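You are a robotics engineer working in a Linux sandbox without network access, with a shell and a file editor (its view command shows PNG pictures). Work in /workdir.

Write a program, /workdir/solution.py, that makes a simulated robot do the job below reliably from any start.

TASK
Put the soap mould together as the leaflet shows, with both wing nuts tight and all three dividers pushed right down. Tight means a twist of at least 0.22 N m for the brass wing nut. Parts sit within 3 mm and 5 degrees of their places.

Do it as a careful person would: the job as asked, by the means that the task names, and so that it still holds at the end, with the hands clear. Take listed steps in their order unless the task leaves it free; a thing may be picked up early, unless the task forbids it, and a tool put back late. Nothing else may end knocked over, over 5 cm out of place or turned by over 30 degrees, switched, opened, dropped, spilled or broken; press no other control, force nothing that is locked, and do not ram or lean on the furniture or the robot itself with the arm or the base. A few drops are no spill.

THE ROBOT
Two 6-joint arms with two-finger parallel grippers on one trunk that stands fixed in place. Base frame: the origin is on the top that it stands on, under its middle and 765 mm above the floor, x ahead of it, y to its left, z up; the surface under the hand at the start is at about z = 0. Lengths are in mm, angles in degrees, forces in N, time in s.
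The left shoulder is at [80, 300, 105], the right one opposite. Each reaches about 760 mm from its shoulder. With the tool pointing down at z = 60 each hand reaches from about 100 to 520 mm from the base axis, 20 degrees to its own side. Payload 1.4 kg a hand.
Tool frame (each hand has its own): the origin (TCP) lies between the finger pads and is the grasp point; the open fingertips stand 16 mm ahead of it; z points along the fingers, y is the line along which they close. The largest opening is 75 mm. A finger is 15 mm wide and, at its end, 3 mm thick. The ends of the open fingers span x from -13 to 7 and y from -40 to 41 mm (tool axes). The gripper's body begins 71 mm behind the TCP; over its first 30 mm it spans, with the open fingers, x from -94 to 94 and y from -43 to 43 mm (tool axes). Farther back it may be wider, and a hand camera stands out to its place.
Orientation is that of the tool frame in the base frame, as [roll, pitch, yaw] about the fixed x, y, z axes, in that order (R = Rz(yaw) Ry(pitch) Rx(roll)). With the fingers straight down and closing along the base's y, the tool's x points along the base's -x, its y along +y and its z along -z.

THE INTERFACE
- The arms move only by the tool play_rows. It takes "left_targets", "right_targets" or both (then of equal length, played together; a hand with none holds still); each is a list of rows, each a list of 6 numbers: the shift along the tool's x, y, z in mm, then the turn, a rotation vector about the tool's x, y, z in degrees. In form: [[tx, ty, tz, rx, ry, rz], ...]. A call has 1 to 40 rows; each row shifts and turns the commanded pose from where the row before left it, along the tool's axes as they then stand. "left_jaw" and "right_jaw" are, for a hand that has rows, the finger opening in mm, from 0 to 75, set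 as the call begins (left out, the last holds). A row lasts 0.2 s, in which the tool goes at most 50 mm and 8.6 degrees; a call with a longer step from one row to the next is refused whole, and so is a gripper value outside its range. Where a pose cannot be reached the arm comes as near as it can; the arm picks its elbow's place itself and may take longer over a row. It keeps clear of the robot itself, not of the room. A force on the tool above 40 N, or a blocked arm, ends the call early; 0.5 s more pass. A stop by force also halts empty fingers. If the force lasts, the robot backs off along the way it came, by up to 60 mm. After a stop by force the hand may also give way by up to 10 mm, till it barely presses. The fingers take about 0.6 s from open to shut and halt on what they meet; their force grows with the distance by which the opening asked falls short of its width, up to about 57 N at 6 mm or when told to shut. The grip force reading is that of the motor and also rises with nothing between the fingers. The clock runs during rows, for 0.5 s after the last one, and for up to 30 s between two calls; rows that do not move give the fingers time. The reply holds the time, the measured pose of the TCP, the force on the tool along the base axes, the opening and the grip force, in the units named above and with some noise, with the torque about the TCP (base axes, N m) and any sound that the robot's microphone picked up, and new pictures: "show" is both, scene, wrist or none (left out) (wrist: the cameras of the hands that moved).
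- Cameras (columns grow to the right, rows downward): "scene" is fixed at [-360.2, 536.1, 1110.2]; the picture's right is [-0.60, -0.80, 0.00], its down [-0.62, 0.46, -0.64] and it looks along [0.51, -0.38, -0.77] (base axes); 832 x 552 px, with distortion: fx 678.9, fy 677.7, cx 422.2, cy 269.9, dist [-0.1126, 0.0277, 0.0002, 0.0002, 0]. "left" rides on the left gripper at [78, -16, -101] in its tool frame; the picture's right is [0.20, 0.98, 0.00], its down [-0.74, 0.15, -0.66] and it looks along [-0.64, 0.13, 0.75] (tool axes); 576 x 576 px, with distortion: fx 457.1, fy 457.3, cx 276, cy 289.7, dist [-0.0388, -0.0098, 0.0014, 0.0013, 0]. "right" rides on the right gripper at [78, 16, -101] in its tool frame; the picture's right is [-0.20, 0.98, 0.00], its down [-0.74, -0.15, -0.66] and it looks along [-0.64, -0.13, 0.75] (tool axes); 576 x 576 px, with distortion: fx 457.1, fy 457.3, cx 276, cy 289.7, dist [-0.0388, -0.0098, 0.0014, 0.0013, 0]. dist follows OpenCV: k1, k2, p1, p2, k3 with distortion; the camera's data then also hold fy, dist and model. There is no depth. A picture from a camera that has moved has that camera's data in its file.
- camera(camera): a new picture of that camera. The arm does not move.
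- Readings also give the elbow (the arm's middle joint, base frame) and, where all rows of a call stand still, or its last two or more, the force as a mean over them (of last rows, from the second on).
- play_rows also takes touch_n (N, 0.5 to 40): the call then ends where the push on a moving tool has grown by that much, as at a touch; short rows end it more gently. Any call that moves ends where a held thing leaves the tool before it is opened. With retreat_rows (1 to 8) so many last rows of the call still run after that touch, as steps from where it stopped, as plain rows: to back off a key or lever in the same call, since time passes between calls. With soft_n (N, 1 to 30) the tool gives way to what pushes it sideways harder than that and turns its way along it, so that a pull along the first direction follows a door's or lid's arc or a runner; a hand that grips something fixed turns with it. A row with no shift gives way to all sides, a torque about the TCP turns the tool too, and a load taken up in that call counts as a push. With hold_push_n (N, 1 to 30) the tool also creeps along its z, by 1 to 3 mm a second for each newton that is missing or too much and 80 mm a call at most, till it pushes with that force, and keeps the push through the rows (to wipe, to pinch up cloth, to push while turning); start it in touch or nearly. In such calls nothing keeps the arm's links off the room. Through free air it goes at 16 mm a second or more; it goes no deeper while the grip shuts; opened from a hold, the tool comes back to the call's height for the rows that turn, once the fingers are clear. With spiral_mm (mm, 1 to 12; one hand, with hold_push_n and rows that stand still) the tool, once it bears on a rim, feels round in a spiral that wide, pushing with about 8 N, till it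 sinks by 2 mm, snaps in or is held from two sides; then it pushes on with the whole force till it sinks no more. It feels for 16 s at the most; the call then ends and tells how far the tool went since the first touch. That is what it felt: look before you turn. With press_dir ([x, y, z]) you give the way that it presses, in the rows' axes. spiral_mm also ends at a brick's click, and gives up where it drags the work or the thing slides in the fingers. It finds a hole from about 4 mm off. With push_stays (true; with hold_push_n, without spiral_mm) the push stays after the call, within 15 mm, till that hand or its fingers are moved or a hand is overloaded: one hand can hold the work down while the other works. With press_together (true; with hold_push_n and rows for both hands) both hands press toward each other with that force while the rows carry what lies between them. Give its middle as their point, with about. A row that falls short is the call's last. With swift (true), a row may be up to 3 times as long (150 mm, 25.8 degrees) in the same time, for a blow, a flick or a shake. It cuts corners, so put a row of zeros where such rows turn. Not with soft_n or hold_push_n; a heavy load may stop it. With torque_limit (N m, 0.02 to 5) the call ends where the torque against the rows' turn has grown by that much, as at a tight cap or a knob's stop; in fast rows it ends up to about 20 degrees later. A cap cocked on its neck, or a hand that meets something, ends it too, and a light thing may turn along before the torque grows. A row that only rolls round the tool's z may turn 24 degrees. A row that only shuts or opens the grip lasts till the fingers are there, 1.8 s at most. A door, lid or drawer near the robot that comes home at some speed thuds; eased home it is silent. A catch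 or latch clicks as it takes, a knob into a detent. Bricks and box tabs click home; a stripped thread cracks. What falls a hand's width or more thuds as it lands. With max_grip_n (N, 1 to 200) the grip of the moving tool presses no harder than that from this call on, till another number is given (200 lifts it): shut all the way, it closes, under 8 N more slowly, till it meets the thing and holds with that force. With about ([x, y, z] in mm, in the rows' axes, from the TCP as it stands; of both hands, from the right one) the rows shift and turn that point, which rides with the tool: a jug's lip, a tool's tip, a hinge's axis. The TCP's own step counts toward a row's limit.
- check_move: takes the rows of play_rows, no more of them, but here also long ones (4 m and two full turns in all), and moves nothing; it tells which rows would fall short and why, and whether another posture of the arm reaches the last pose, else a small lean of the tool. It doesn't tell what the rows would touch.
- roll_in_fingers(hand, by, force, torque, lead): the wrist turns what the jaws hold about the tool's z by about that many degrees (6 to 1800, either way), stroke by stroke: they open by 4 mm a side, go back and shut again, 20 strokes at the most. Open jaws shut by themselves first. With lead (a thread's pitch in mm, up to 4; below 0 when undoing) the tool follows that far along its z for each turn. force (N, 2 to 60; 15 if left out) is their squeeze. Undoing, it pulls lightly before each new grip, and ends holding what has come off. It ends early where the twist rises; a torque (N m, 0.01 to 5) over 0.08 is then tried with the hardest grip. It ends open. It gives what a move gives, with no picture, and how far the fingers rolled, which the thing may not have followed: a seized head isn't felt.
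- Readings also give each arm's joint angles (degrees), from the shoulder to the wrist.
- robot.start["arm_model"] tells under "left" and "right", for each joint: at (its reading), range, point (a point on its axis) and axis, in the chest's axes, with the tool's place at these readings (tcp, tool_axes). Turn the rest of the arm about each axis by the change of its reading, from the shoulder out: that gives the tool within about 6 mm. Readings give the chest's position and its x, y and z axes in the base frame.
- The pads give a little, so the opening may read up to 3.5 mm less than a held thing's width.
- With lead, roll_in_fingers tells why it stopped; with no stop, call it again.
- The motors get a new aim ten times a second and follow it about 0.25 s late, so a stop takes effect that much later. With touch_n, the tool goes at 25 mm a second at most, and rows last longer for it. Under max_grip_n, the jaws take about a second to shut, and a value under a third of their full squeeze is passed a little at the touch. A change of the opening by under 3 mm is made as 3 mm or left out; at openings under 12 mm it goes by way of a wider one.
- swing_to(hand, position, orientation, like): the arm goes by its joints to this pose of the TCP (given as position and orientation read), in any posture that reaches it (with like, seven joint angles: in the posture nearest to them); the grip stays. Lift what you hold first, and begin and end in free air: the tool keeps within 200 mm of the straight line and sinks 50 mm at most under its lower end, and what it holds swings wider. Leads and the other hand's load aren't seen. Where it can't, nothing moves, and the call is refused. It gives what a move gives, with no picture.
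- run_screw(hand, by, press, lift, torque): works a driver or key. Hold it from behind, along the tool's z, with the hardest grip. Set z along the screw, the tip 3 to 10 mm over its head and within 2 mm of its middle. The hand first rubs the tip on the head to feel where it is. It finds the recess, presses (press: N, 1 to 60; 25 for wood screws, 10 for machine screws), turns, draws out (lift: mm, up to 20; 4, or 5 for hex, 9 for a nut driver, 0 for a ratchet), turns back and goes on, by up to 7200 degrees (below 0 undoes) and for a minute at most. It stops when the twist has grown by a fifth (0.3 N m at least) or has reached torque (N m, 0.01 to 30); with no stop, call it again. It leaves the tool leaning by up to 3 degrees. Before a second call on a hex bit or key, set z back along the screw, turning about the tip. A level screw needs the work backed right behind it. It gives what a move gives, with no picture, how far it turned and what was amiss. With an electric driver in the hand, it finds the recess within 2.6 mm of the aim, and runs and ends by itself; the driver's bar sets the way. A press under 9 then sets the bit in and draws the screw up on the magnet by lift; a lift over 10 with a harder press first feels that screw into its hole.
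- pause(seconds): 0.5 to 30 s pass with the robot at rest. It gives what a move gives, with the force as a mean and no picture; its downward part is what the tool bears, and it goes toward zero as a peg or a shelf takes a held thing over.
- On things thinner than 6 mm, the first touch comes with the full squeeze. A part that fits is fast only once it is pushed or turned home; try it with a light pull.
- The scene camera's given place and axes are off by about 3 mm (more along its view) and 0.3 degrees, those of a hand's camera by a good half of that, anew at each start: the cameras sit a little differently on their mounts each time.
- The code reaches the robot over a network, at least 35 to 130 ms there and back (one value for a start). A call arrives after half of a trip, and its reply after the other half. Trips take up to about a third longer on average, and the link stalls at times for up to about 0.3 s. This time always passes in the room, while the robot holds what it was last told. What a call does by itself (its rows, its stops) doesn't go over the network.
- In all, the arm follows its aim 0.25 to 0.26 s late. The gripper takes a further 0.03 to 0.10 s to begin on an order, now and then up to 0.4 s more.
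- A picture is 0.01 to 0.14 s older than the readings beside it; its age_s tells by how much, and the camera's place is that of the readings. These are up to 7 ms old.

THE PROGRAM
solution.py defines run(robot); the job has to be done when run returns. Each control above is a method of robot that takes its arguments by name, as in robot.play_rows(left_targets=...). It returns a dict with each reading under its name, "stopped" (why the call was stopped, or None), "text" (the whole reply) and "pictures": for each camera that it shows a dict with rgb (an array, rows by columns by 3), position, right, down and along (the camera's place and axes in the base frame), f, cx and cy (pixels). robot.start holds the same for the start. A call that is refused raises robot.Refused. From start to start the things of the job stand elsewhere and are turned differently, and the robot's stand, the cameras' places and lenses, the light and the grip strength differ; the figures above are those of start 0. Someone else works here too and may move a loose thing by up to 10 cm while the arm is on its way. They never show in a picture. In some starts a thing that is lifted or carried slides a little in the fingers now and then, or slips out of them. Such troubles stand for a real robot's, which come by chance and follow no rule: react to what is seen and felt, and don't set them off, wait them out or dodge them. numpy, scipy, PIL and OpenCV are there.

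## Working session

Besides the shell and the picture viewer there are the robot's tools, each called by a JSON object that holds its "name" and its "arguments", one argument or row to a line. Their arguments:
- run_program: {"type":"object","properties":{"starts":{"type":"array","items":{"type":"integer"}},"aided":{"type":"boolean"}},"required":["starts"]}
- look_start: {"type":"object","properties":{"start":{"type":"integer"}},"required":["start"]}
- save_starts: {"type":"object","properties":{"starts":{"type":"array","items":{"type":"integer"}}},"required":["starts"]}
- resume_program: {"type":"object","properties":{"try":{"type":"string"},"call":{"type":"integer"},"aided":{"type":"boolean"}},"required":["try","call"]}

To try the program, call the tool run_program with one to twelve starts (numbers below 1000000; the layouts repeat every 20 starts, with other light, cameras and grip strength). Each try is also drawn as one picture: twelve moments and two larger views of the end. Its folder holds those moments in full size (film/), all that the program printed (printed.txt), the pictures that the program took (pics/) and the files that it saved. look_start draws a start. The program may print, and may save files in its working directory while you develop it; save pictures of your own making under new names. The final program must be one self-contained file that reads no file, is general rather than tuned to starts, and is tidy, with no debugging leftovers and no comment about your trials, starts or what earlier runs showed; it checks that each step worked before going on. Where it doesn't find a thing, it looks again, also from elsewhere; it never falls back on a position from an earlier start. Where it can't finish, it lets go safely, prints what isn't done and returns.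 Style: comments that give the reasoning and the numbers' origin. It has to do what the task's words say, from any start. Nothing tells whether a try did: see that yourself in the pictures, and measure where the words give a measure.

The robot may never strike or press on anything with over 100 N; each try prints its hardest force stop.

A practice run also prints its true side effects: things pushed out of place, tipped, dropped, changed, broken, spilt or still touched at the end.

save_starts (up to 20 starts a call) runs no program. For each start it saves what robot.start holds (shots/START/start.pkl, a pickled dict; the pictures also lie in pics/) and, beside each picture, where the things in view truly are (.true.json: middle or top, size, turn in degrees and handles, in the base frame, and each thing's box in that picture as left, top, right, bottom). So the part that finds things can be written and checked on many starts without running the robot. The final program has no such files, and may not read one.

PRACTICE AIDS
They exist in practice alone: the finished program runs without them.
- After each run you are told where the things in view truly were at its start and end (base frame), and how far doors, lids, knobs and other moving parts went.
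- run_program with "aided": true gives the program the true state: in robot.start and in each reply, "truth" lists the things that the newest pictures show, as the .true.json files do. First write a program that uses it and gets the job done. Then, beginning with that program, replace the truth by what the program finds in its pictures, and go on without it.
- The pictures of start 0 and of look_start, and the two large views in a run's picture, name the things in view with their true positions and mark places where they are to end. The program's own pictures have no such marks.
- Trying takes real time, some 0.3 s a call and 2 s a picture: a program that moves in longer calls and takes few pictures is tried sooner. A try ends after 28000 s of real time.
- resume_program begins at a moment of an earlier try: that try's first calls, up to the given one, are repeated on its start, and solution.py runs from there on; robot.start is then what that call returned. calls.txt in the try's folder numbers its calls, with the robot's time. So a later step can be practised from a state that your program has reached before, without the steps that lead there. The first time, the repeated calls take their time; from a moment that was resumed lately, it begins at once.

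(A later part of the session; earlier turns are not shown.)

```bash
cd /workdir && sed -n 331,800p src/80_job.py
```

```text
                dev("down?", descent.error())  # dev
                if self.proud(part, descent.error()) < 2.5:
                    break
            pecks += 1
            if pecks > 12:
                raise Trouble(f"the {part.kind} doesn't go in")
            gates.insert(0, max(height, 4))
            descent.learn(0.4)
            if pecks > 2:
                descent.offset[:2] += arm.random.normal(0, 0.5, 2)
            descent.move(gates[0] + 9)
            if pecks % 3 == 0:
                world.base.loosen(sigmas(1, 0, 0, 0.3))
                part.loosen((0.7, 0.3, 0.7, 0.5, 1, 0.5), shift())
                self.look(eyes, part)
        if part.kind in ("long", "short"):
            descent.move(-10)
        self.release(arm, world.base)
        self.look(eyes, part)
        error = descent.error()
        dev("seated", error, pecks)  # dev
        if part.suspect or norm(error[:2]) > 3 or self.proud(part, error) > 3:
            if part.kind == "nut":
                part.place(None, part.pose(), sigmas(2, 2, 5, 5))
            raise Trouble(f"the {part.kind} doesn't sit right")
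        if part.kind != "nut":
            part.place(world.base, seat @ to_pose(error * (1, 0.5, 0, 0, 0, 0)), sigmas(0.4, 0.4, 0.3, 0.1))

    @staticmethod
    def proud(part, error):
        """How far the higher end of a part stands above its seat."""
        return error[2] + abs(error[4]) * RAD * part.shape.corners[:, 0].max()

    def release(self, arm, support):
        part = arm.load
        arm.play(arm.steps(shift(z=-1) @ arm.pose(), 3))
        part.place(support, inverse(support.pose()) @ part.pose() if support else part.pose(), sigmas(1.5, 1.5, 1.5, 1))
        arm.load = None
        arm.set_jaw(min(arm.limb.opening + 1 + LEAVE_GAP, 75))
        arm.go(shift(z=LIFT) @ arm.pose(), step=8)

    def set_down(self, arm, place):
        part = arm.load
        floor = apply(place, part.shape.corners)[:, 2].min()
        tool = lambda height: shift(z=height) @ place @ inverse(part.relative())
        height = lambda: apply(part.pose(), part.shape.corners)[:, 2].min() - floor
        arm.require(arm.limb.solve(tool(0)))
        arm.travel(arm.limb.solve(tool(LIFT - 10)))
        part.loosen((3, 0.1, 3, 0.2, 4, 0.2), shift())
        arm.snap([part])
        arm.go(tool(6), step=6)
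        for _ in range(6):
            before = height()
            arm.play(arm.steps(tool(before - 4), 2))
            dev("lower", height(), arm.limb.force)  # dev
            if height() > before - 1.5 or height() < -1:
                break
        self.release(arm, None)
        if part.kind == "nut":
            # It rocks as it rights itself, so it is looked for anew.
            spot, part.known = apply(place, part.shape.middle[None])[0], False
            self.examine(part, spot)
        else:
            arm.snap([part])
        dev("  set down", to_vector(inverse(place) @ part.pose()), tilt_of(part.pose()))  # dev

    def fit(self, kind, number):
        """Makes one carry toward filling a seat."""
        world, seats = self.world, seats_of(kind)
        parts = [part for part in world.of(kind) if part.seat is None]
        arm = next((arm for arm in self.arms if arm.load), None)
        for part in parts:
            if kind == "nut" and part.parent is world.base:
                Screwing(self.arms, world, part).run()
                part.seat = number
                return
        options = []
        for part in [arm.load] if arm else parts:
            # A short divider can't be put down, but it can wait for the other hand in the other seat.
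            for n in {number, 0} if kind == "short" and part.parent is not world.base else {number}:
                plan = Plan(self.arms, world, part, seats[n])
                carry = plan.from_hand(arm) if arm else plan.from_rest()
                options.append((carry.cost + Plan.HOP * (n != number), n, plan, carry))
        cost, n, plan, carry = min(options, key=lambda option: option[0])
        part = plan.part
        dev("carry", kind, carry.arm.name, cost, carry.seat is not None, to_vector(carry.grasp), to_vector(carry.place))  # dev
        if np.isfinite(cost) and not arm:
            self.take(part, carry)
            carry = plan.from_hand(carry.arm)
            dev("held", carry.cost, carry.seat is not None, to_vector(carry.grasp), to_vector(carry.place))  # dev
        if not np.isfinite(carry.cost):
            raise Trouble(f"no way to bring the {kind} to its place")
        if carry.seat is None:
            self.set_down(carry.arm, carry.place)
            return
        self.insert(carry.arm, carry.seat)
        if kind != "nut" and n == number:
            part.seat = number

    def open_steps(self):
        """The leaflet's steps that are still to do. The far short divider goes first, for it may need the near seat."""
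        steps = [("side", 0), ("side", 1), ("end", 0), ("end", 1), ("nut", 0), ("nut", 1), ("long", 0), ("short", 1), ("short", 0)]
        return [(kind, number) for kind, number in steps if all(part.seat != number for part in self.world.of(kind))]

    def assemble(self):
        step, tries, stuck = None, 0, False
        while self.open_steps():
            if step != self.open_steps()[0]:
                step, tries = self.open_steps()[0], 0
                for arm in self.arms:
                    arm.refused = arm.refused[:0]
            tries += 1
            if tries > 10:
                raise Trouble(f"the {step[0]} can't be fitted")
            try:
                for arm in self.arms * stuck:
                    arm.back_off()
                stuck = False
                self.review()
                if step == self.open_steps()[0]:
                    self.fit(*step)
            except Trouble as trouble:
                dev("TROUBLE", trouble)  # dev
                stuck = True
            checkpoint(self, step[0] + "_stuck" * stuck)  # dev

    def run(self):
        if not self.world.base.known:
            self.survey()
            checkpoint(self, "survey")  # dev
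        self.assemble()
        self.park()


def run(robot):
    Job(robot).run()
```

```bash
cd /workdir && cat src/50_world.py src/10_geometry.py src/20_kinematics.py
```

```text
class Limb:
    """Where an arm and its camera truly are, as far as the estimate knows."""

    def __init__(self, estimate, name, start):
        self.estimate, self.name, self.side = estimate, name, 1 if name == "left" else -1
        self.joints = Joints(estimate, self.side)
        self.hand = Frame(estimate, self.joints, sigma=sigmas(0.7, 0.7, 1.0, 1.0))
        self.tool = Frame(estimate, self.hand, sigma=self.UNEXPLAINED)
        self.note(start)
        picture = start["pictures"][name]
        self.lens = Lens(picture)
        self.camera = Frame(estimate, self.tool, inverse(self.read) @ camera_pose(picture), sigmas(1.7, 1.7, 0.25, 0.25))
        self.q_seen = self.joints.q

    # What the joints' terms leave unexplained; it changes smoothly with the posture.
    UNEXPLAINED = sigmas(0.8, 0.8, 0.25, 0.25)

    def note(self, reply):
        """Takes in the readings of a reply."""
        self.read = shift(*reply[self.name + "_position"])
        self.read[:3, :3] = Rotation.from_euler("xyz", reply[self.name + "_orientation"], degrees=True).as_matrix()
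        q = solve_joints(self.side, self.read)
        self.joints.q = q if np.isfinite(q).all() else np.delete(reply[self.name + "_joint angles"], 2)
        self.opening = reply[self.name + "_opening"]
        self.force = np.array(reply.get(self.name + "_mean force", reply[self.name + "_force"]))
        self.torque = np.array(reply[self.name + "_wrist_torque"])

    def age(self):
        """Lets go of the unexplained part, the more the farther the joints went since the last picture."""
        keep = 0.98 * np.exp(-0.5 * (norm(self.joints.q - self.q_seen) / 40) ** 2)
        self.estimate.forget(self.tool.slots, keep)
        self.tool.loosen(self.UNEXPLAINED * np.sqrt(1 - keep ** 2))
        self.q_seen = self.joints.q

    def frames(self, q):
        """The true frames of the links, and last the tool's, at these readings."""
        stand = self.joints.parent.pose()
        frames = [stand @ F for F in chain(self.side, self.joints.true(np.asarray(q)))]
        return frames[:-1] + [frames[-1] @ self.hand.relative() @ self.tool.relative()]

    def solve(self, T):
        """The joint readings at which the tool truly is at T."""
        wanted = inverse(self.joints.parent.pose()) @ T @ inverse(self.hand.relative() @ self.tool.relative())
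        q = true = solve_joints(self.side, wanted)
        for _ in range(3):
            q = true - (self.joints.true(q) - q)
        return q


def robot_outline(limb, other, camera, tool=None, opening=None):
    """The pieces and balls of both arms, in the axes of a camera (limb's own, or the scene's)."""
    back = inverse(camera)
    pieces, balls = [apply(back, p) for p in MAST], []
    for arm in (limb, other):
        mine = arm is limb and tool is not None
        T = back @ (tool if mine else arm.tool.pose())
        pieces += [apply(T, p) for p in hand_pieces(opening if mine else arm.opening)]
        if not mine:
            pieces += [apply(T, p) for p in camera_pieces(arm.side)]
            centres, radii = arm_balls(arm.frames(arm.joints.q))
            balls += zip(apply(back, centres), radii)
    return pieces, balls


class World:
    """The robot and the things of the job, kept up to date from pictures."""

    ENOUGH = 8.0        # weight of edges in view, about three long ones, below which a body isn't judged
    FITS = 0.38         # share of matching edges: between a right fit's and a wrong one's

    def __init__(self, start):
        self.estimate = e = Estimate()
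        self.limbs = {name: Limb(e, name, start) for name in ("left", "right")}
        # The brief's 3 mm and 0.3 degrees.
        self.overview = Frame(e, None, camera_pose(start["pictures"]["scene"]), sigmas(3, 4, 0.3, 0.3))
        self.bodies = [Body(e, kind) for kind in ("base", "left board", "right board", "leaflet", "side", "side",
                                                  "end", "end", "long", "short", "short", "nut", "nut")]
        self.base, self.left_board, self.right_board, self.leaflet = self.bodies[:4]
        for board, racks in ((self.left_board, LEFT_RACKS), (self.right_board, RIGHT_RACKS)):
            for kind, places in racks.items():
                for part, (x, y) in zip(self.of(kind), places):
                    part.place(board, shift(x, y, BOARD_TOP), (3, 0.3, 0.1, 0.7, 0.1, 0.3))
        self.find_mounts(start)

    def find_mounts(self, start):
        """The hand cameras sit a little differently each time; the fingers' outlines tell how."""
        fingers = Body(self.estimate, "nut")
        for name, limb in self.limbs.items():
            fingers.shape = Shape(hand_pieces(limb.opening)[:10], step=1.5)
            fingers.place(limb.tool, shift(), sigmas(0.2, 0.2, 0.05, 0.05))
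            view = View(start["pictures"][name], limb.camera)
            view.block([])
            fit = Fit(self.estimate, view, [fingers], [fingers])
            fit.search([fingers])
            fit.polish()
            fit.commit()

    def of(self, kind):
        return [b for b in self.bodies if b.kind == kind]

    def known(self):
        return [b for b in self.bodies if b.known]

    def view(self, name, picture, scale=1.0):
        limb = self.limbs.get(name)
        view = View(picture, limb.camera if limb else self.overview, scale)
        if limb:
            other = self.limbs["right" if name == "left" else "left"]
            view.block(*robot_outline(limb, other, view.camera.pose(), limb.tool.pose(), limb.opening))
        else:
            view.block(*robot_outline(*self.limbs.values(), view.camera.pose()))
        return view

    def see(self, view, watch=()):
        """Corrects the estimate by a picture, and returns the verdict on each body.

        The watched bodies are searched for one by one. A body that doesn't fit has no say.
        """
        for limb in self.limbs.values():
            limb.age()
        for body in self.known():
            body.loosen(sigmas(0.1, 0.05, 0.015, 0.03))     # so that no fit is ever final
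        bodies = [b for b in self.known() if b is not self.leaflet or view.camera is self.overview]
        for healing in (False, True):
            fit = Fit(self.estimate, view, bodies, self.known())
            fit.search(bodies)
            fit.search(bodies, 600)
            for body in watch:
                fit.search([b for b in bodies if b.rides_on(body)], 1200)
            fit.polish()
            verdict = fit.verdict()
            # What stands free and fits badly in plain view may have been nudged: doubt it, and fit again.
            nudged = [b for b, (shown, share) in verdict.items()
                      if b.parent is None and shown > 4 * self.ENOUGH and share < self.FITS + 0.1]
            if healing or not nudged or view.camera is self.overview:
                break
            fit.undo()
            for body in nudged:
                body.loosen(sigmas(4, 0.3, 0.1, 1.5))
            watch = list(watch) + nudged
        for body, (shown, share) in verdict.items():
            if shown > self.ENOUGH * (1 if body in watch else 3):
                body.suspect = share < self.FITS - 0.05
        # A glimpse of a vaguely known body matches too easily to be believed.
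        fit.bodies = [b for b, (shown, share) in verdict.items()
                      if share >= self.FITS and shown > (3 if b.doubt() < 2 or b in watch else 4 * self.ENOUGH)]
        if sum(verdict[b][0] for b in fit.bodies) < self.ENOUGH:
            fit.undo()
            return {b: (shown, min(share, CHANCE)) for b, (shown, share) in verdict.items()}
        fit.move(0)
        fit.polish((SHARP,) * 3)
        fit.commit()
        return verdict

    def locate(self, view, body, turns, places, sigma, tries=8):
        """Looks for a body, with what rides on it, at all these turns and places, and puts it at the best.

        turns is a stack of poses, which are shifted to the places (n x 3). Returns the
        weight of edges in view, the share that matches, and the match of the colours.
        """
        group = [b for b in self.bodies if b.rides_on(body) and (b.known or not body.known or b is body)]
        screens = self.known() + [b for b in group if not b.known]
        camera, middle = view.camera.pose(), places.mean(0)
        moves = ((places - middle) @ camera[:3, :3]).astype(np.float32)[:, None]
        # First a rough score for every guess: the outline and the colours, moved about as they are.
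        scores = []
        for T in turns:
            body.place(None, shift(*middle) @ T, np.zeros(6))
            c = Contour(view, camera, group, group, anywhere=True)
            i = np.arange(len(c.points))[::len(c.points) // 110 + 1]
            points = c.points[i].astype(np.float32) + moves
            pixels = view.project(points)
            found = view.shows(pixels, points[..., 2]) * (agreement(*view.match(pixels, c.bins[i]), 2.0) - CHANCE)
            skin, colours = (a[::len(a) // 110 + 1] for a in skin_in_sight(camera, group, group))
            scores.append(found @ c.weights[i] / max(c.weights[i].sum(), 1e-9)
                          + 0.7 * view.colour_match(skin.astype(np.float32) + moves, colours).mean(1))
        order = np.argsort(-np.ravel(scores))[:3000]
        poses = shift(*places[order % len(places)].T) @ turns[order // len(places)]
        # Then a full fit from each of the best distinct guesses.
        results = []
        while len(poses) and len(results) < tries:
            body.place(None, poses[0], sigma)
            own = np.zeros_like(self.estimate.spread)
            own[body.slots, body.slots] = self.estimate.spread[body.slots, body.slots]
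            fit = Fit(self.estimate, view, group, screens, own)
            fit.search(group, 300)
            fit.polish()
            shown, share = np.transpose(list(fit.verdict().values()))
            match = view.colour_match(*skin_in_sight(camera, group, screens))
            colour = match.sum() / max(np.count_nonzero(match), 1)
            results.append((fit.score() + 0.7 * shown.sum() * colour, body.pose(),
                            (shown.sum(), shown @ share / max(shown.sum(), 1e-9), colour)))
            corners = body.shape.corners[::5]
            poses = poses[norm(apply(poses, corners) - apply(poses[0], corners), axis=-1).max(1) > 2 * sigma[0]]
        _, T, verdict = max(results, key=lambda r: r[0])
        body.place(None, T, sigma)
        return verdict

    def spots(self, view, colour, height):
        """Middles of the patches of a colour that no known body explains, taken to lie at that height."""
        camera = view.camera.pose()
        mask = ((view.classes()[COLOURS.index(colour)] > 0) & np.isinf(view.blocked)).astype(np.uint8)
        for body in self.known():
            if COLOURS.index(colour) in body.shape.colours:
                points = apply(inverse(camera) @ body.pose(), body.shape.corners)
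                if points[:, 2].min() > 20:
                    outline = cv2.convexHull(view.project(points).astype(np.int32))
                    cv2.fillConvexPoly(mask, outline, 0)
                    cv2.polylines(mask, [outline], True, 0, 7)
        # Glints split a patch, so pieces within about 10 mm are joined.
        pixel = (camera[2, 3] - height) / view.focal[0] * 1.2
        size = int(10 / pixel) | 1
        count, labels = cv2.connectedComponents(cv2.dilate(mask, np.ones((size, size), np.uint8)))
        found = []
        for k in range(1, count):
            v, u = np.nonzero(mask * (labels == k))
            ray = camera[:3, :3] @ np.r_[((u.mean(), v.mean()) - view.centre) / view.focal, 1]
            depth = (height - camera[2, 3]) / min(ray[2], -1e-3)
            found.append((len(u) * (depth / view.focal[0]) ** 2, camera[:3, 3] + depth * ray))
        # A nut shows 200 to 700 mm^2, of which glints and shade may take most.
        return [place for area, place in sorted(found, key=lambda f: -f[0])
                if 40 < area < 1600 and -50 < place[0] < 560 and abs(place[1]) < 620]

    def find(self, name, picture, body, near):
        """Looks in a picture for a lost body, in any pose in which it can rest, and leaves it at the likeliest.

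        A nut is looked for at the brass patches, anything else as far from `near` as it can have been moved.
        Returns whether the picture bears that pose out.
        """
        nut, shape, known = body.kind == "nut", body.shape, [b for b in self.known() if not b.rides_on(body)]
        # The guesses lie some 3 pixels apart in the scaled picture.
        view = self.view(name, picture, 1.0 if name == "scene" else 0.6 if nut else 0.36)
        offsets = np.arange(-15, 15.1, 2.5) if nut else np.arange(-120, 121, 6.0)
        centres = [near]
        if nut:
            spots = sorted(self.spots(view, "brass", 15.0), key=lambda spot: norm(spot - near))
            centres = spots[:2] + centres * bool(not spots or norm(spots[0] - near) > 12)
        else:
            # The edges of its twin, or of anything else that is known, must not count for it.
            for pixel in Contour(view, view.camera.pose(), known, known).pixels:
                cv2.circle(view.blocked, tuple(map(int, pixel + 0.5)), 2, 0.0, -1)
        yaws, tilts = grid(np.arange(0, 360, min(8 / shape.radius / RAD, 15)), RESTS.get(body.kind, [0]))
        turns = turn(Z, yaws) @ turn(X, tilts) @ shift(*-shape.middle)
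        turns = shift(z=-apply(turns, shape.corners)[..., 2].min(1)) @ turns
        ground = Terrain(known)
        ground.widened[0] = cv2.medianBlur(ground.heights.clip(0, 255).astype(np.uint8), 31)
        angle = min(4 / shape.radius / RAD, 9)
        sigma = sigmas(3, 3, 9, angle) if body.kind in RESTS else sigmas(6, 0.3, 0.05, 2.5)
        for centre in centres:
            x, y = grid(offsets, offsets)
            places = np.c_[centre[0] + x, centre[1] + y, 0 * x][np.hypot(x, y) < 1.1 * offsets[-1]]
            places[:, 2] = ground.under(places)
            shown, share, colour = self.locate(view, body, turns, places, sigma, tries=12)
            dev("  find?", body.kind, centre, body.middle(), tilt_of(body.pose()), (shown, share, colour))  # dev
            if shown > self.ENOUGH and share > self.FITS + 0.07 and colour > -0.2:
                return True
        return False
import contextlib
import itertools
import re

import cv2
import numpy as np
from scipy.spatial import ConvexHull
from scipy.spatial.transform import Rotation


# ----------------------------------------------------------------------------
# Poses. Lengths are in mm, angles in degrees; a pose is a 4 x 4 matrix, and
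# the helpers take stacks of them too.
# ----------------------------------------------------------------------------

X, Y, Z = 0, 1, 2
RAD = np.pi / 180
norm = np.linalg.norm


def shift(x=0.0, y=0.0, z=0.0):
    offset = np.stack(np.broadcast_arrays(x, y, z), -1)
    T = np.zeros(offset.shape[:-1] + (4, 4)) + np.eye(4)
    T[..., :3, 3] = offset
    return T


def turn(axis, degrees):
    a = np.radians(degrees)
    i, j = (axis + 1) % 3, (axis + 2) % 3
    T = np.zeros(np.shape(a) + (4, 4)) + np.eye(4)
    T[..., i, i] = T[..., j, j] = np.cos(a)
    T[..., j, i] = np.sin(a)
    T[..., i, j] = -np.sin(a)
    return T


def inverse(T):
    out = np.array(T)
    out[..., :3, :3] = np.swapaxes(T[..., :3, :3], -1, -2)
    out[..., :3, 3:] = -out[..., :3, :3] @ T[..., :3, 3:]
    return out


def apply(T, points):
    """Points (n x 3) carried by a pose, or by each pose of a stack."""
    return points @ np.swapaxes(T[..., :3, :3], -1, -2) + T[..., None, :3, 3]


def to_pose(vector):
    """The pose for a shift and a rotation vector, as in a row of play_rows."""
    v = np.asarray(vector, float)
    T = shift(v[..., 0], v[..., 1], v[..., 2])
    R = Rotation.from_rotvec(v[..., 3:].reshape(-1, 3) * RAD).as_matrix()
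    T[..., :3, :3] = R.reshape(v.shape[:-1] + (3, 3))
    return T


def to_vector(T):
    r = Rotation.from_matrix(T[..., :3, :3].reshape(-1, 3, 3)).as_rotvec() / RAD
    return np.concatenate([T[..., :3, 3], r.reshape(T.shape[:-2] + (3,))], -1)


def between(A, B, fractions):
    """Poses on the straight way from A to B."""
    return A @ to_pose(np.multiply.outer(fractions, to_vector(inverse(A) @ B)))


def apart(A, B):
    """Distance and angle between two poses."""
    v = to_vector(inverse(A) @ B)
    return norm(v[..., :3], axis=-1), norm(v[..., 3:], axis=-1)


def adjoint(T):
    """Turns a small motion in the axes of T into the same motion in the outer axes."""
    R = T[:3, :3]
    A = np.zeros((6, 6))
    A[:3, :3] = A[3:, 3:] = R
    A[:3, 3:] = np.cross(T[:3, 3], R.T).T * RAD
    return A


def unit(v):
    return v / np.maximum(norm(v, axis=-1, keepdims=True), 1e-9)


def grid(*axes):
    """All combinations of the given values, one array for each argument."""
    return [a.ravel() for a in np.meshgrid(*axes, indexing="ij")]


def yaw_of(T):
    return np.degrees(np.arctan2(T[..., 1, 0], T[..., 0, 0]))


def tilt_of(T):
    return np.degrees(np.arccos(np.clip(T[..., 2, 2], -1, 1)))


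# ----------------------------------------------------------------------------
# Kinematics. Link lengths and ranges are those of robot.start["arm_model"],
# squared up so that joints 2 to 4 are parallel and axes 5 and 6 meet, which
# gives the joint angles in closed form. side is +1 (left) or -1 (right).
# ----------------------------------------------------------------------------

LOWER = np.array([-148.0, -88, 2, -88, 2, -118])
UPPER = np.array([173.0, 118, 175, 88, 178, 118])
SHOULDER = (20.0, 0.0, 105.0)
UPPER_ARM = 264.0
FOREARM = (-60.2, 0.0, 245.2)
WRIST = 74.5
HAND = shift(44.1, 0, 166)
DOWN = turn(Y, 180)             # fingers straight down, closing along y


def foot(side):
    return shift(60, 300 * side, 0)


def chain(side, q):
    """The frames behind each of the six joints, and last the tool's."""
    q = np.moveaxis(np.asarray(q, float), -1, 0)
    steps = [foot(side) @ turn(Z, -side * q[0]),
             shift(*SHOULDER) @ turn(Y, q[1]),
             shift(z=UPPER_ARM) @ turn(Y, q[2]),
             shift(*FOREARM) @ turn(Y, q[3]),
             shift(z=WRIST) @ turn(X, -side * (q[4] - 90)),
             turn(Z, -side * q[5]),
             HAND]
    return list(itertools.accumulate(steps, np.matmul))


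def joint_motions(side, frames):
    """6 x 6: how the hand moves, in the outer axes, for a degree of each joint."""
    axes = ((Z, -side), (Y, 1), (Y, 1), (Y, 1), (X, -side), (Z, -side))
    return np.array([sign * adjoint(F)[:, 3 + k] for F, (k, sign) in zip(frames, axes)]).T


def solve_joints(side, T):
    """Joint angles (elbow up) for tool poses; NaN where the arm is too short."""
    W = inverse(foot(side)) @ T @ inverse(HAND)
    heading = np.degrees(np.arctan2(W[..., 1, 3], W[..., 0, 3]))
    W = inverse(shift(*SHOULDER)) @ turn(Z, -heading) @ W
    pitch = np.degrees(np.arctan2(W[..., 0, 2], W[..., 2, 2])) % 360
    sway = np.degrees(np.arcsin(np.clip(-W[..., 1, 2], -1, 1)))
    roll = np.degrees(np.arctan2(W[..., 1, 0], W[..., 1, 1]))
    x = W[..., 0, 3] - WRIST * np.sin(pitch * RAD)
    z = W[..., 2, 3] - WRIST * np.cos(pitch * RAD)
    a, b = UPPER_ARM, norm(FOREARM)
    cosine = (x * x + z * z - a * a - b * b) / (2 * a * b)
    bend = np.arccos(np.where(np.abs(cosine) < 1, cosine, np.nan))
    q2 = np.degrees(np.arctan2(x, z) - np.arctan2(b * np.sin(bend), a + b * np.cos(bend)))
    q3 = np.degrees(bend - np.arctan2(FOREARM[0], FOREARM[2]))
    return np.stack([-side * heading, q2, q3, pitch - q2 - q3, 90 - side * sway, -side * roll], -1)


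def joint_margin(q):
    """Degrees left to the nearest end of a joint's range (negative: out of reach)."""
    return np.nan_to_num(np.minimum(q - LOWER, UPPER - q).min(-1), nan=-180.0)
```

```bash
cd /workdir && cat src/30_shapes.py; cat dev/hooks.py dev/build.py dev/ed.py
```

```text
# ----------------------------------------------------------------------------
# Shapes, as unions of convex pieces. The sizes are measured on the parts by
# fitting their edges in close pictures. Each part's frame has z = 0 at its
# foot, x along its length and y across it.
# ----------------------------------------------------------------------------

def box(xs, ys, zs):
    return np.array(list(itertools.product(xs, ys, zs)), float)


def both(half, middle=0.0):
    return middle - half, middle + half


def circle(x, y, z, radius, count=20):
    a = np.linspace(0, 2 * np.pi, count + 1)
    return np.c_[x + radius * np.cos(a), y + radius * np.sin(a), z + 0 * a]


def rod(x, y, radius, zs, count=20):
    return np.vstack([circle(x, y, z, radius, count)[:-1] for z in zs])


def comb(length, thickness, height, slots, width, span):
    """A plate with slots of that width, which reach over span in z."""
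    ys = both(thickness / 2)
    xs = [-length / 2] + [x for s in slots for x in both(width / 2, s)] + [length / 2]
    spine = (0, span[0]) if span[0] > 0 else (span[1], height)
    return [box(both(length / 2), ys, spine)] + [box(xs[i:i + 2], ys, span) for i in range(0, len(xs), 2)]


def hull_edges(hull):
    """(from, to, normal, normal) for the edges of a convex hull, without its faces' diagonals."""
    for i, neighbours in enumerate(hull.neighbors):
        for j in neighbours[neighbours > i]:
            m, n = hull.equations[[i, j], :3]
            if m @ n < 0.9999:
                a, b = np.intersect1d(hull.simplices[i], hull.simplices[j])
                yield hull.points[a], hull.points[b], m, n


COLOURS = ("wood", "felt", "blue", "white", "brass")


class Shape:
    """Convex pieces, with points along the edges that a picture can show.

    marks are lines that lie on a face, like the rim of a hole: (points, normal).
    """

    def __init__(self, pieces, marks=(), step=3.0, colour="wood"):
        self.pieces = pieces
        self.corners = np.vstack(pieces)
        self.middle = (self.corners.min(0) + self.corners.max(0)) / 2
        self.radius = norm(self.corners - self.middle, axis=1).max()
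        hulls = [ConvexHull(p) for p in pieces]
        faces = [np.unique(h.equations.round(5), axis=0) for h in hulls]
        self.planes = np.vstack(faces)
        self.first_plane = np.cumsum([0] + [len(f) for f in faces[:-1]])
        edges = [e for h in hulls for e in hull_edges(h)]
        edges += [(a, b, n, n) for line, n in marks for a, b in zip(line, line[1:])]
        a, b, m, n = np.array(edges, float).transpose(1, 0, 2)
        counts = np.ceil(norm(b - a, axis=1) / step).astype(int)
        edge = np.repeat(np.arange(len(a)), counts)
        along = np.concatenate([(np.arange(c) + 0.5) / c for c in counts])
        points = a[edge] + along[:, None] * (b - a)[edge]
        m, n = m[edge], n[edge]
        # An edge is real where an odd number of the four quarters round it is
        # solid; with an even number it is a seam in a face, or buried.
        solid = sum(self.depth(points + 0.03 * d) > 0 for d in (m - n, n - m, m + n))
        cosine = (m * n).sum(1)
        keep = (solid % 2 == 0) | (cosine > 0.9999)
        self.points, self.edge = points[keep], edge[keep]
        self.tangents = unit(b - a)[self.edge]
        self.normals = np.stack([m, n], 1)[keep]
        # Facets under 35 degrees apart stand for a round surface.
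        self.rounded = ((cosine > 0.82) & (cosine < 0.9999))[keep]
        self.spacing = (norm(b - a, axis=1) / counts)[self.edge]
        self.skin = self.scatter(hulls, 400 if self.radius > 150 else 160)
        self.colours = np.full(len(self.skin), COLOURS.index(colour))

    def scatter(self, hulls, count):
        """Points strewn evenly over the surface, at which a picture should have the shape's colour."""
        random = np.random.default_rng(0)
        triangles = np.concatenate([h.points[h.simplices] for h in hulls])
        normals = np.concatenate([h.equations[:, :3] for h in hulls])
        areas = norm(np.cross(triangles[:, 1] - triangles[:, 0], triangles[:, 2] - triangles[:, 0]), axis=1)
        i = random.choice(len(areas), 4 * count, p=areas / areas.sum())
        points = np.einsum("nj,njk->nk", random.dirichlet((1, 1, 1), len(i)), triangles[i])
        return points[self.depth(points + 0.1 * normals[i]) < 0][:count]

    def depth(self, points):
        """How far inside the shape the points lie (negative: outside)."""
        heights = points @ self.planes[:, :3].T + self.planes[:, 3]
        return -np.maximum.reduceat(heights, self.first_plane, -1).min(-1)

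    def hides(self, eye, points, slack=0.25):
        """Which points the shape hides from the eye; slack spares those on its surface."""
        slope = (points - eye) @ self.planes[:, :3].T
        slope[slope == 0] = 1e-9
        t = -(self.planes[:, :3] @ eye + self.planes[:, 3] + slack) / slope
        enter = np.maximum.reduceat(np.where(slope < 0, t, 0), self.first_plane, 1)
        leave = np.minimum.reduceat(np.where(slope > 0, t, 1), self.first_plane, 1)
        return (np.maximum(enter, 0) < np.minimum(leave, 1)).any(1)

    def facing(self, eye):
        """The edge points that can show from there; round surfaces show only their outline."""
        front = np.einsum("nfk,nk->nf", self.normals, eye - self.points) > 0
        return np.flatnonzero(np.where(self.rounded, front[:, 0] != front[:, 1], front.any(1)))


UP = (0.0, 0.0, 1.0)
BASE_TOP, GROOVE_FLOOR, GROOVE_Y = 20.0, 16.0, 51.2
STUD_X, STUD_TOP = 122.3, 92.0
NOTCH_X, SLOT_X = 99.2, 31.1
WALL_TOP = 76.0                 # of the sides and ends, once in the mould
BOARD_TOP = 8.0
WING_TIP = (22.7, 15.7)         # radius and height of a wing's outermost point
NUT_BITES, PITCH = 7.3, 1.25    # a nut slides down the stud to that far over the lug; the thread is M8
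NUT_LYING = 117.0               # the tilt at which a nut rests on its boss and both wings


def base_shape():
    """It is 280 x 170, but its rounded edges show 0.4 mm further in."""
    length, width = 139.6, 84.6
    groove, upper = both(6.35, GROOVE_Y), (GROOVE_FLOOR, BASE_TOP)
    pieces = [box(both(length), both(width), (0.5, GROOVE_FLOOR)), box(both(length), both(groove[0]), upper)]
    for s in (-1, 1):
        pieces += [box(both(length), (s * groove[1], s * width), upper), rod(s * STUD_X, 0, 3.9, (BASE_TOP, STUD_TOP - 1))]
        pieces += [box((t * 120.9, t * length), (s * groove[0], s * groove[1]), upper) for t in (-1, 1)]
    return Shape(pieces)


def end_shape():
    """The lug lies toward -y, the two ribs toward +y."""
    lug = box(both(14.75), (-37, -6), (44, 56))
    ribs = [box((s * 2.45, s * 7.45), (6, 10), (0, 54)) for s in (-1, 1)]
    plate = comb(150, 12, 56, both(GROOVE_Y), 12.8, (0, 29))
    return Shape(plate + [lug] + ribs, [(circle(0, NOTCH_X - STUD_X, 56, 4.7, 12), UP)])


def nut_shape():
    """z is the thread's axis and the wings lie along x."""
    wing = ((7.9, 4), (19.5, 8.5), WING_TIP, (20, 22.5), (12, 21.8), (7.9, 13))
    wings = [np.array([(s * r, y, z) for r, z in wing for y in both(2.25)]) for s in (-1, 1)]
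    bore = [(circle(0, 0, 11, 4.3, 12), UP), (circle(0, 0, 0, 4.3, 12), (0, 0, -1))]
    return Shape([rod(0, 0, 8.8, (0, 11))] + wings, bore, step=1.5, colour="brass")


def board_shape(racks):
    """A felt board with racks, each two rails: (x, y, length, gap)."""
    rails = [box(both(length / 2, x), (y + s * gap / 2, y + s * (gap / 2 + 6.2)), (BOARD_TOP, 23))
             for x, y, length, gap in racks for s in (-1, 1)]
    felt = np.array([(132.2 * x, 102.2 * y, BOARD_TOP) for x, y in ((1, 1), (-1, 1), (-1, -1), (1, -1), (1, 1))])
    shape = Shape([box(both(140), both(110), (0, BOARD_TOP))] + rails, [(felt, UP)])
    shape.colours[(np.abs(shape.skin) < felt[0] + 0.01).all(1)] = COLOURS.index("felt")
    return shape


def leaflet_shape():
    """A panel that leans back; it is cut into strips so that a map of heights shows the slope."""
    zs = np.linspace(0, 265, 12)
    return Shape([np.array([(x, y, z) for z in pair for x in both(210) for y in both(2, 94 - 0.575 * z)])
                  for pair in zip(zs, zs[1:])], step=8.0, colour="white")


# Where the parts stand on their boards.
LEFT_RACKS = {"side": [(0, 0), (0, 70)], "long": [(0, -70)]}
RIGHT_RACKS = {"end": [(40, 75), (40, 5)], "short": [(-60, -78), (65, -78)]}

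SHAPES = {
    "base": base_shape(),
    "side": Shape(comb(240, 12, 60, both(NOTCH_X), 13, (32, 60))),
    "end": end_shape(),
    "long": Shape(comb(185, 4, 68, both(SLOT_X), 4.7, (34, 68)), colour="white"),
    "short": Shape(comb(88.5, 4, 68, [0], 4.8, (0, 34)), colour="blue"),
    "nut": nut_shape(),
    "left board": board_shape([(x, y, 140, 12.3) for x, y in LEFT_RACKS["side"]]
                              + [(x, y, 120, 4.3) for x, y in LEFT_RACKS["long"]]),
    "right board": board_shape([(x + d, y, 15.6, 12.7) for x, y in RIGHT_RACKS["end"] for d in both(28.2)]
                               + [(x, y, 70, 4.5) for x, y in RIGHT_RACKS["short"]]),
    "leaflet": leaflet_shape(),
}

# The tilts about its length at which a part can come to rest; the other things only stand.
RESTS = {"side": (0, 90, 180), "end": (0, 55, -90, 180), "long": (0, 90), "short": (0, 90),
         "nut": (0, 65, 90, NUT_LYING, 180)}

# The robot's own outline. A finger (that on +y, its pad at y = 0) has at each
# z its back x, the y of its inner face and the y of its outer face.
FINGER_FRONT = 4.4
FINGER_TIP = 17.0
FINGER_PROFILE = ((FINGER_TIP, -6, 0.3, 1.8), (15, -9, 0.3, 3.5), (1, -21.4, 0.4, 6.2), (-9, -30.6, 1.1, 8),
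                  (-19, -39.7, 1.7, 12), (-34, -53.6, 2.7, 18.4), (-50, -70, 3, 24), (-71, -94, 3, 29))
FINGER = [np.array([(x, y, z) for z, back, *ys in pair for x in (back, FINGER_FRONT) for y in ys])
          for pair in zip(FINGER_PROFILE, FINGER_PROFILE[1:])]
PALM = [box((-94, 8), both(45), (-92, -66)), rod(-44, 0, 31, (-200, -92), 8)]
MAST = [rod(0, 0, 45, (0, 100), 12), np.vstack([circle(0, 0, 75, 26), circle(-162, 0, 545, 26)]),
        box((-190, -65), both(55), (540, 715))]


def hand_pieces(opening):
    return [(p + (0, opening / 2, 0)) * (1, s, 1) for p in FINGER for s in (-1, 1)] + PALM


def camera_pieces(side):
    """The camera's case behind its lens, and the bracket that carries it."""
    return [box((65, 105), both(22, -16 * side), (-132, -88)), box((-15, 70), both(18), (-135, -112))]


def arm_balls(frames):
    """Centres and radii of balls that cover the arm from its foot to the wrist, whose motor stands out."""
    def point(link, *xyz):
        return apply(frames[link], np.array([xyz], float))[..., 0, :]

    links = ((point(0, 0, 0, 0), point(1, 0, 0, 0), 3, 48), (point(1, 0, 0, 0), point(2, 0, 0, 0), 8, 42),
             (point(2, FOREARM[0], 0, 0), point(3, 0, 0, 0), 8, 38), (point(3, 0, 0, 0), point(4, 0, 0, 0), 2, 45),
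             (point(3, -66, 0, 70), point(4, 0, 0, 0), 1, 46))
    centres = [a + (b - a) * t for a, b, count, _ in links for t in np.linspace(0, 1, count)]
    return np.stack(centres, -2), np.array([r for _, _, count, r in links for _ in range(count)], float)

# ---- development hooks (not part of the final program) ----
import pickle, io, base64, zlib, time, traceback, os
np.set_printoptions(precision=2, suppress=True, linewidth=200)
COUNT_CHECKS = True
_D = dict(calls=0, t=0.0, log=[], replies=[], n=0, truth=None, dir='.', t0=time.time())
def dev(*a):
    def f(x):
        if isinstance(x, (float, np.floating)): return '%.2f' % x
        if isinstance(x, tuple): return '(' + ' '.join(map(f, x)) + ')'
        if isinstance(x, np.ndarray) and x.ndim == 1: return '[' + ' '.join('%.1f' % v for v in x) + ']'
        return str(x)
    with open(_D['dir'] + '/log.txt', 'a') as o: o.write('%d %.0fs ' % (_D['calls'], _D['t']) + ' '.join(map(f, a)) + '\n')
class _Spy:
    def __init__(self, robot): self.r = robot; self.start = robot.start; self.Refused = robot.Refused
    def __getattr__(self, name):
        def call(**kw):
            r = getattr(self.r, name)(**kw)
            if name == 'check_move' and not COUNT_CHECKS: return r
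            _D['calls'] += 1; _D['t'] = r.get('time_s', _D['t'])
            if r.get('truth'): _watch(r); _D['truth'] = r['truth']
            s = dict(r); s['pictures'] = {k: {a: b for a, b in p.items() if a != 'rgb'} for k, p in (r.get('pictures') or {}).items()}
            _D['replies'].append((_D['calls'], name, kw, s))
            if r.get('stopped'): dev('STOPPED', r['stopped'])
            if name == 'play_rows':
                for k in r:
                    if not k.startswith(('left', 'right', 'chest', 'stopped', 'text', 'time_s', 'truth', 'pictures')): dev('KEY', k, r[k])
            return r
        return call
class _P(pickle.Pickler):
    def persistent_id(self, o):
        if isinstance(o, _Spy): return ('robot',)
        if isinstance(o, type) and globals().get(o.__name__) is o and o is not Rotation: return ('class', o.__name__)
        if isinstance(o, Shape):
            for k, v in SHAPES.items():
                if v is o: return ('shape', k)
        if isinstance(o, np.ndarray) and o.size > 200000: return ('big', o.shape, str(o.dtype))
class _U(pickle.Unpickler):
    robot = None
    def persistent_load(self, p):
        if p[0] == 'robot': return self.robot
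        if p[0] == 'class': return globals()[p[1]]
        if p[0] == 'shape': return SHAPES[p[1]]
        return np.zeros(p[1], p[2])
def _load(data, robot):
    u = _U(io.BytesIO(zlib.decompress(data))); u.robot = robot; return u.load()
def checkpoint(job, label, **extra):
    b = io.BytesIO(); _P(b).dump((job, _D['calls'], extra))
    open(_D['dir'] + '/state_%d_%s.pkl' % (_D['calls'], label.replace(' ', '_')), 'wb').write(zlib.compress(b.getvalue()))
    dev('CHECKPOINT', label, 'real %.0fs' % (time.time() - _D['t0']))
def _overlay(w, view):
    im = view.rgb[..., ::-1].copy()
    c = Contour(view, view.camera.pose(), w.known(), w.known()); a = agreement(*view.match(c.pixels, c.bins), 1.5)
    for u, k in zip(c.pixels, a): cv2.circle(im, tuple(map(int, np.round(u * 16))), 11, (255, 0, 255) if k < .4 else (0, 255, 0), -1, cv2.LINE_AA, 4)
    return im
_see = World.see
def _see_logged(self, view, watch=(), **kw):
    name = [n for n, l in self.limbs.items() if l.camera is view.camera] or ['scene']
    T0 = view.camera.pose()
    v = _see(self, view, watch, **kw)
    dev('    see', name[0], '%.1f/%.2f' % apart(T0, view.camera.pose()), ' '.join('%s%s:%.0f/%.2f' % ('*' * (b in watch), b.kind[:2], *x) for b, x in v.items() if x[0] > 8 or b in watch))
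    cv2.imwrite(_D['dir'] + '/o%04d_%s.jpg' % (_D['calls'], name[0]), _overlay(self, view), [1, 85])
    return v
World.see = _see_logged
def run(robot):
    spy = _Spy(robot)
    try:
        if RESUME:
            job, _D['calls'], extra = _load(base64.b64decode(RESUME), spy)
            _D['first'] = _D['calls']
            for a in job.arms: a.__dict__.setdefault('refused', np.zeros((0, 6)))
        else:
            s = dict(robot.start); pickle.dump(s, open(_D['dir'] + '/start.pkl', 'wb'))
            job, extra = Job(spy), {}
        if 'experiment' in globals(): experiment(job, **extra)
        else: job.run()
    except Exception:
        dev(traceback.format_exc()); print(traceback.format_exc()[-700:])
    finally:
        pickle.dump(_D['replies'], open(_D['dir'] + '/replies.pkl', 'wb'))
        dev('END real %.0fs' % (time.time() - _D['t0']))
def _true(name):
    return [x for x in _D['truth'] or [] if x['name'].endswith(name)]
def _watch(r):
    old = _D['truth'] or []
    for x in r['truth']:
        same = [o for o in old if o['name'] == x['name']]
        if not same or len(same) < sum(o['name'] == x['name'] for o in r['truth']): continue
        o = min(same, key=lambda o: norm(np.subtract(o['centre'], x['centre'])))
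        hand = min(norm(np.subtract(x['centre'], r.get(h + '_position', (0, 0, 999)))) for h in ('left', 'right'))
        if norm(np.subtract(o['centre'], x['centre'])) > 4 and hand > 65: dev('MOVED', x['name'], o['centre'], o['yaw'], '->', x['centre'], x['yaw'], x['tilt'])
# build.py final | dev [state.pkl] [experiment.py]
import sys,glob,base64,re
src=''.join(open(f).read() for f in sorted(glob.glob('/workdir/src/*.py')))
if sys.argv[1]=='final':
    src=''.join(l for l in src.splitlines(True) if not l.rstrip().endswith('# dev'))
else:
    state=[a for a in sys.argv[2:] if a.endswith('.pkl')]
    src+='\nRESUME = %r\n'%(base64.b64encode(open(state[0],'rb').read()).decode() if state else '')+open('/workdir/dev/hooks.py').read()
    for a in sys.argv[2:]:
        if a.endswith('.py'): src+='\n'+open(a).read()
compile(src,'solution.py','exec')
open('/workdir/solution.py','w').write(src);print(len(src.splitlines()),'lines')
def sub(p,a,b):
    p='/workdir/src/'+[f for f in __import__('os').listdir('/workdir/src') if f.startswith(str(p))][0]
    s=open(p).read(); assert s.count(a)==1,(p,a,s.count(a)); open(p,'w').write(s.replace(a,b))
def cut(p,a,z,b):
    "replace from a up to (not including) z; z=None: to the end"
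    p='/workdir/src/'+[f for f in __import__('os').listdir('/workdir/src') if f.startswith(str(p))][0]
    s=open(p).read(); assert s.count(a)==1,(p,a,s.count(a)); i=s.index(a); j=len(s) if z is None else s.index(z,i+1); open(p,'w').write(s[:i]+b+s[j:])
```

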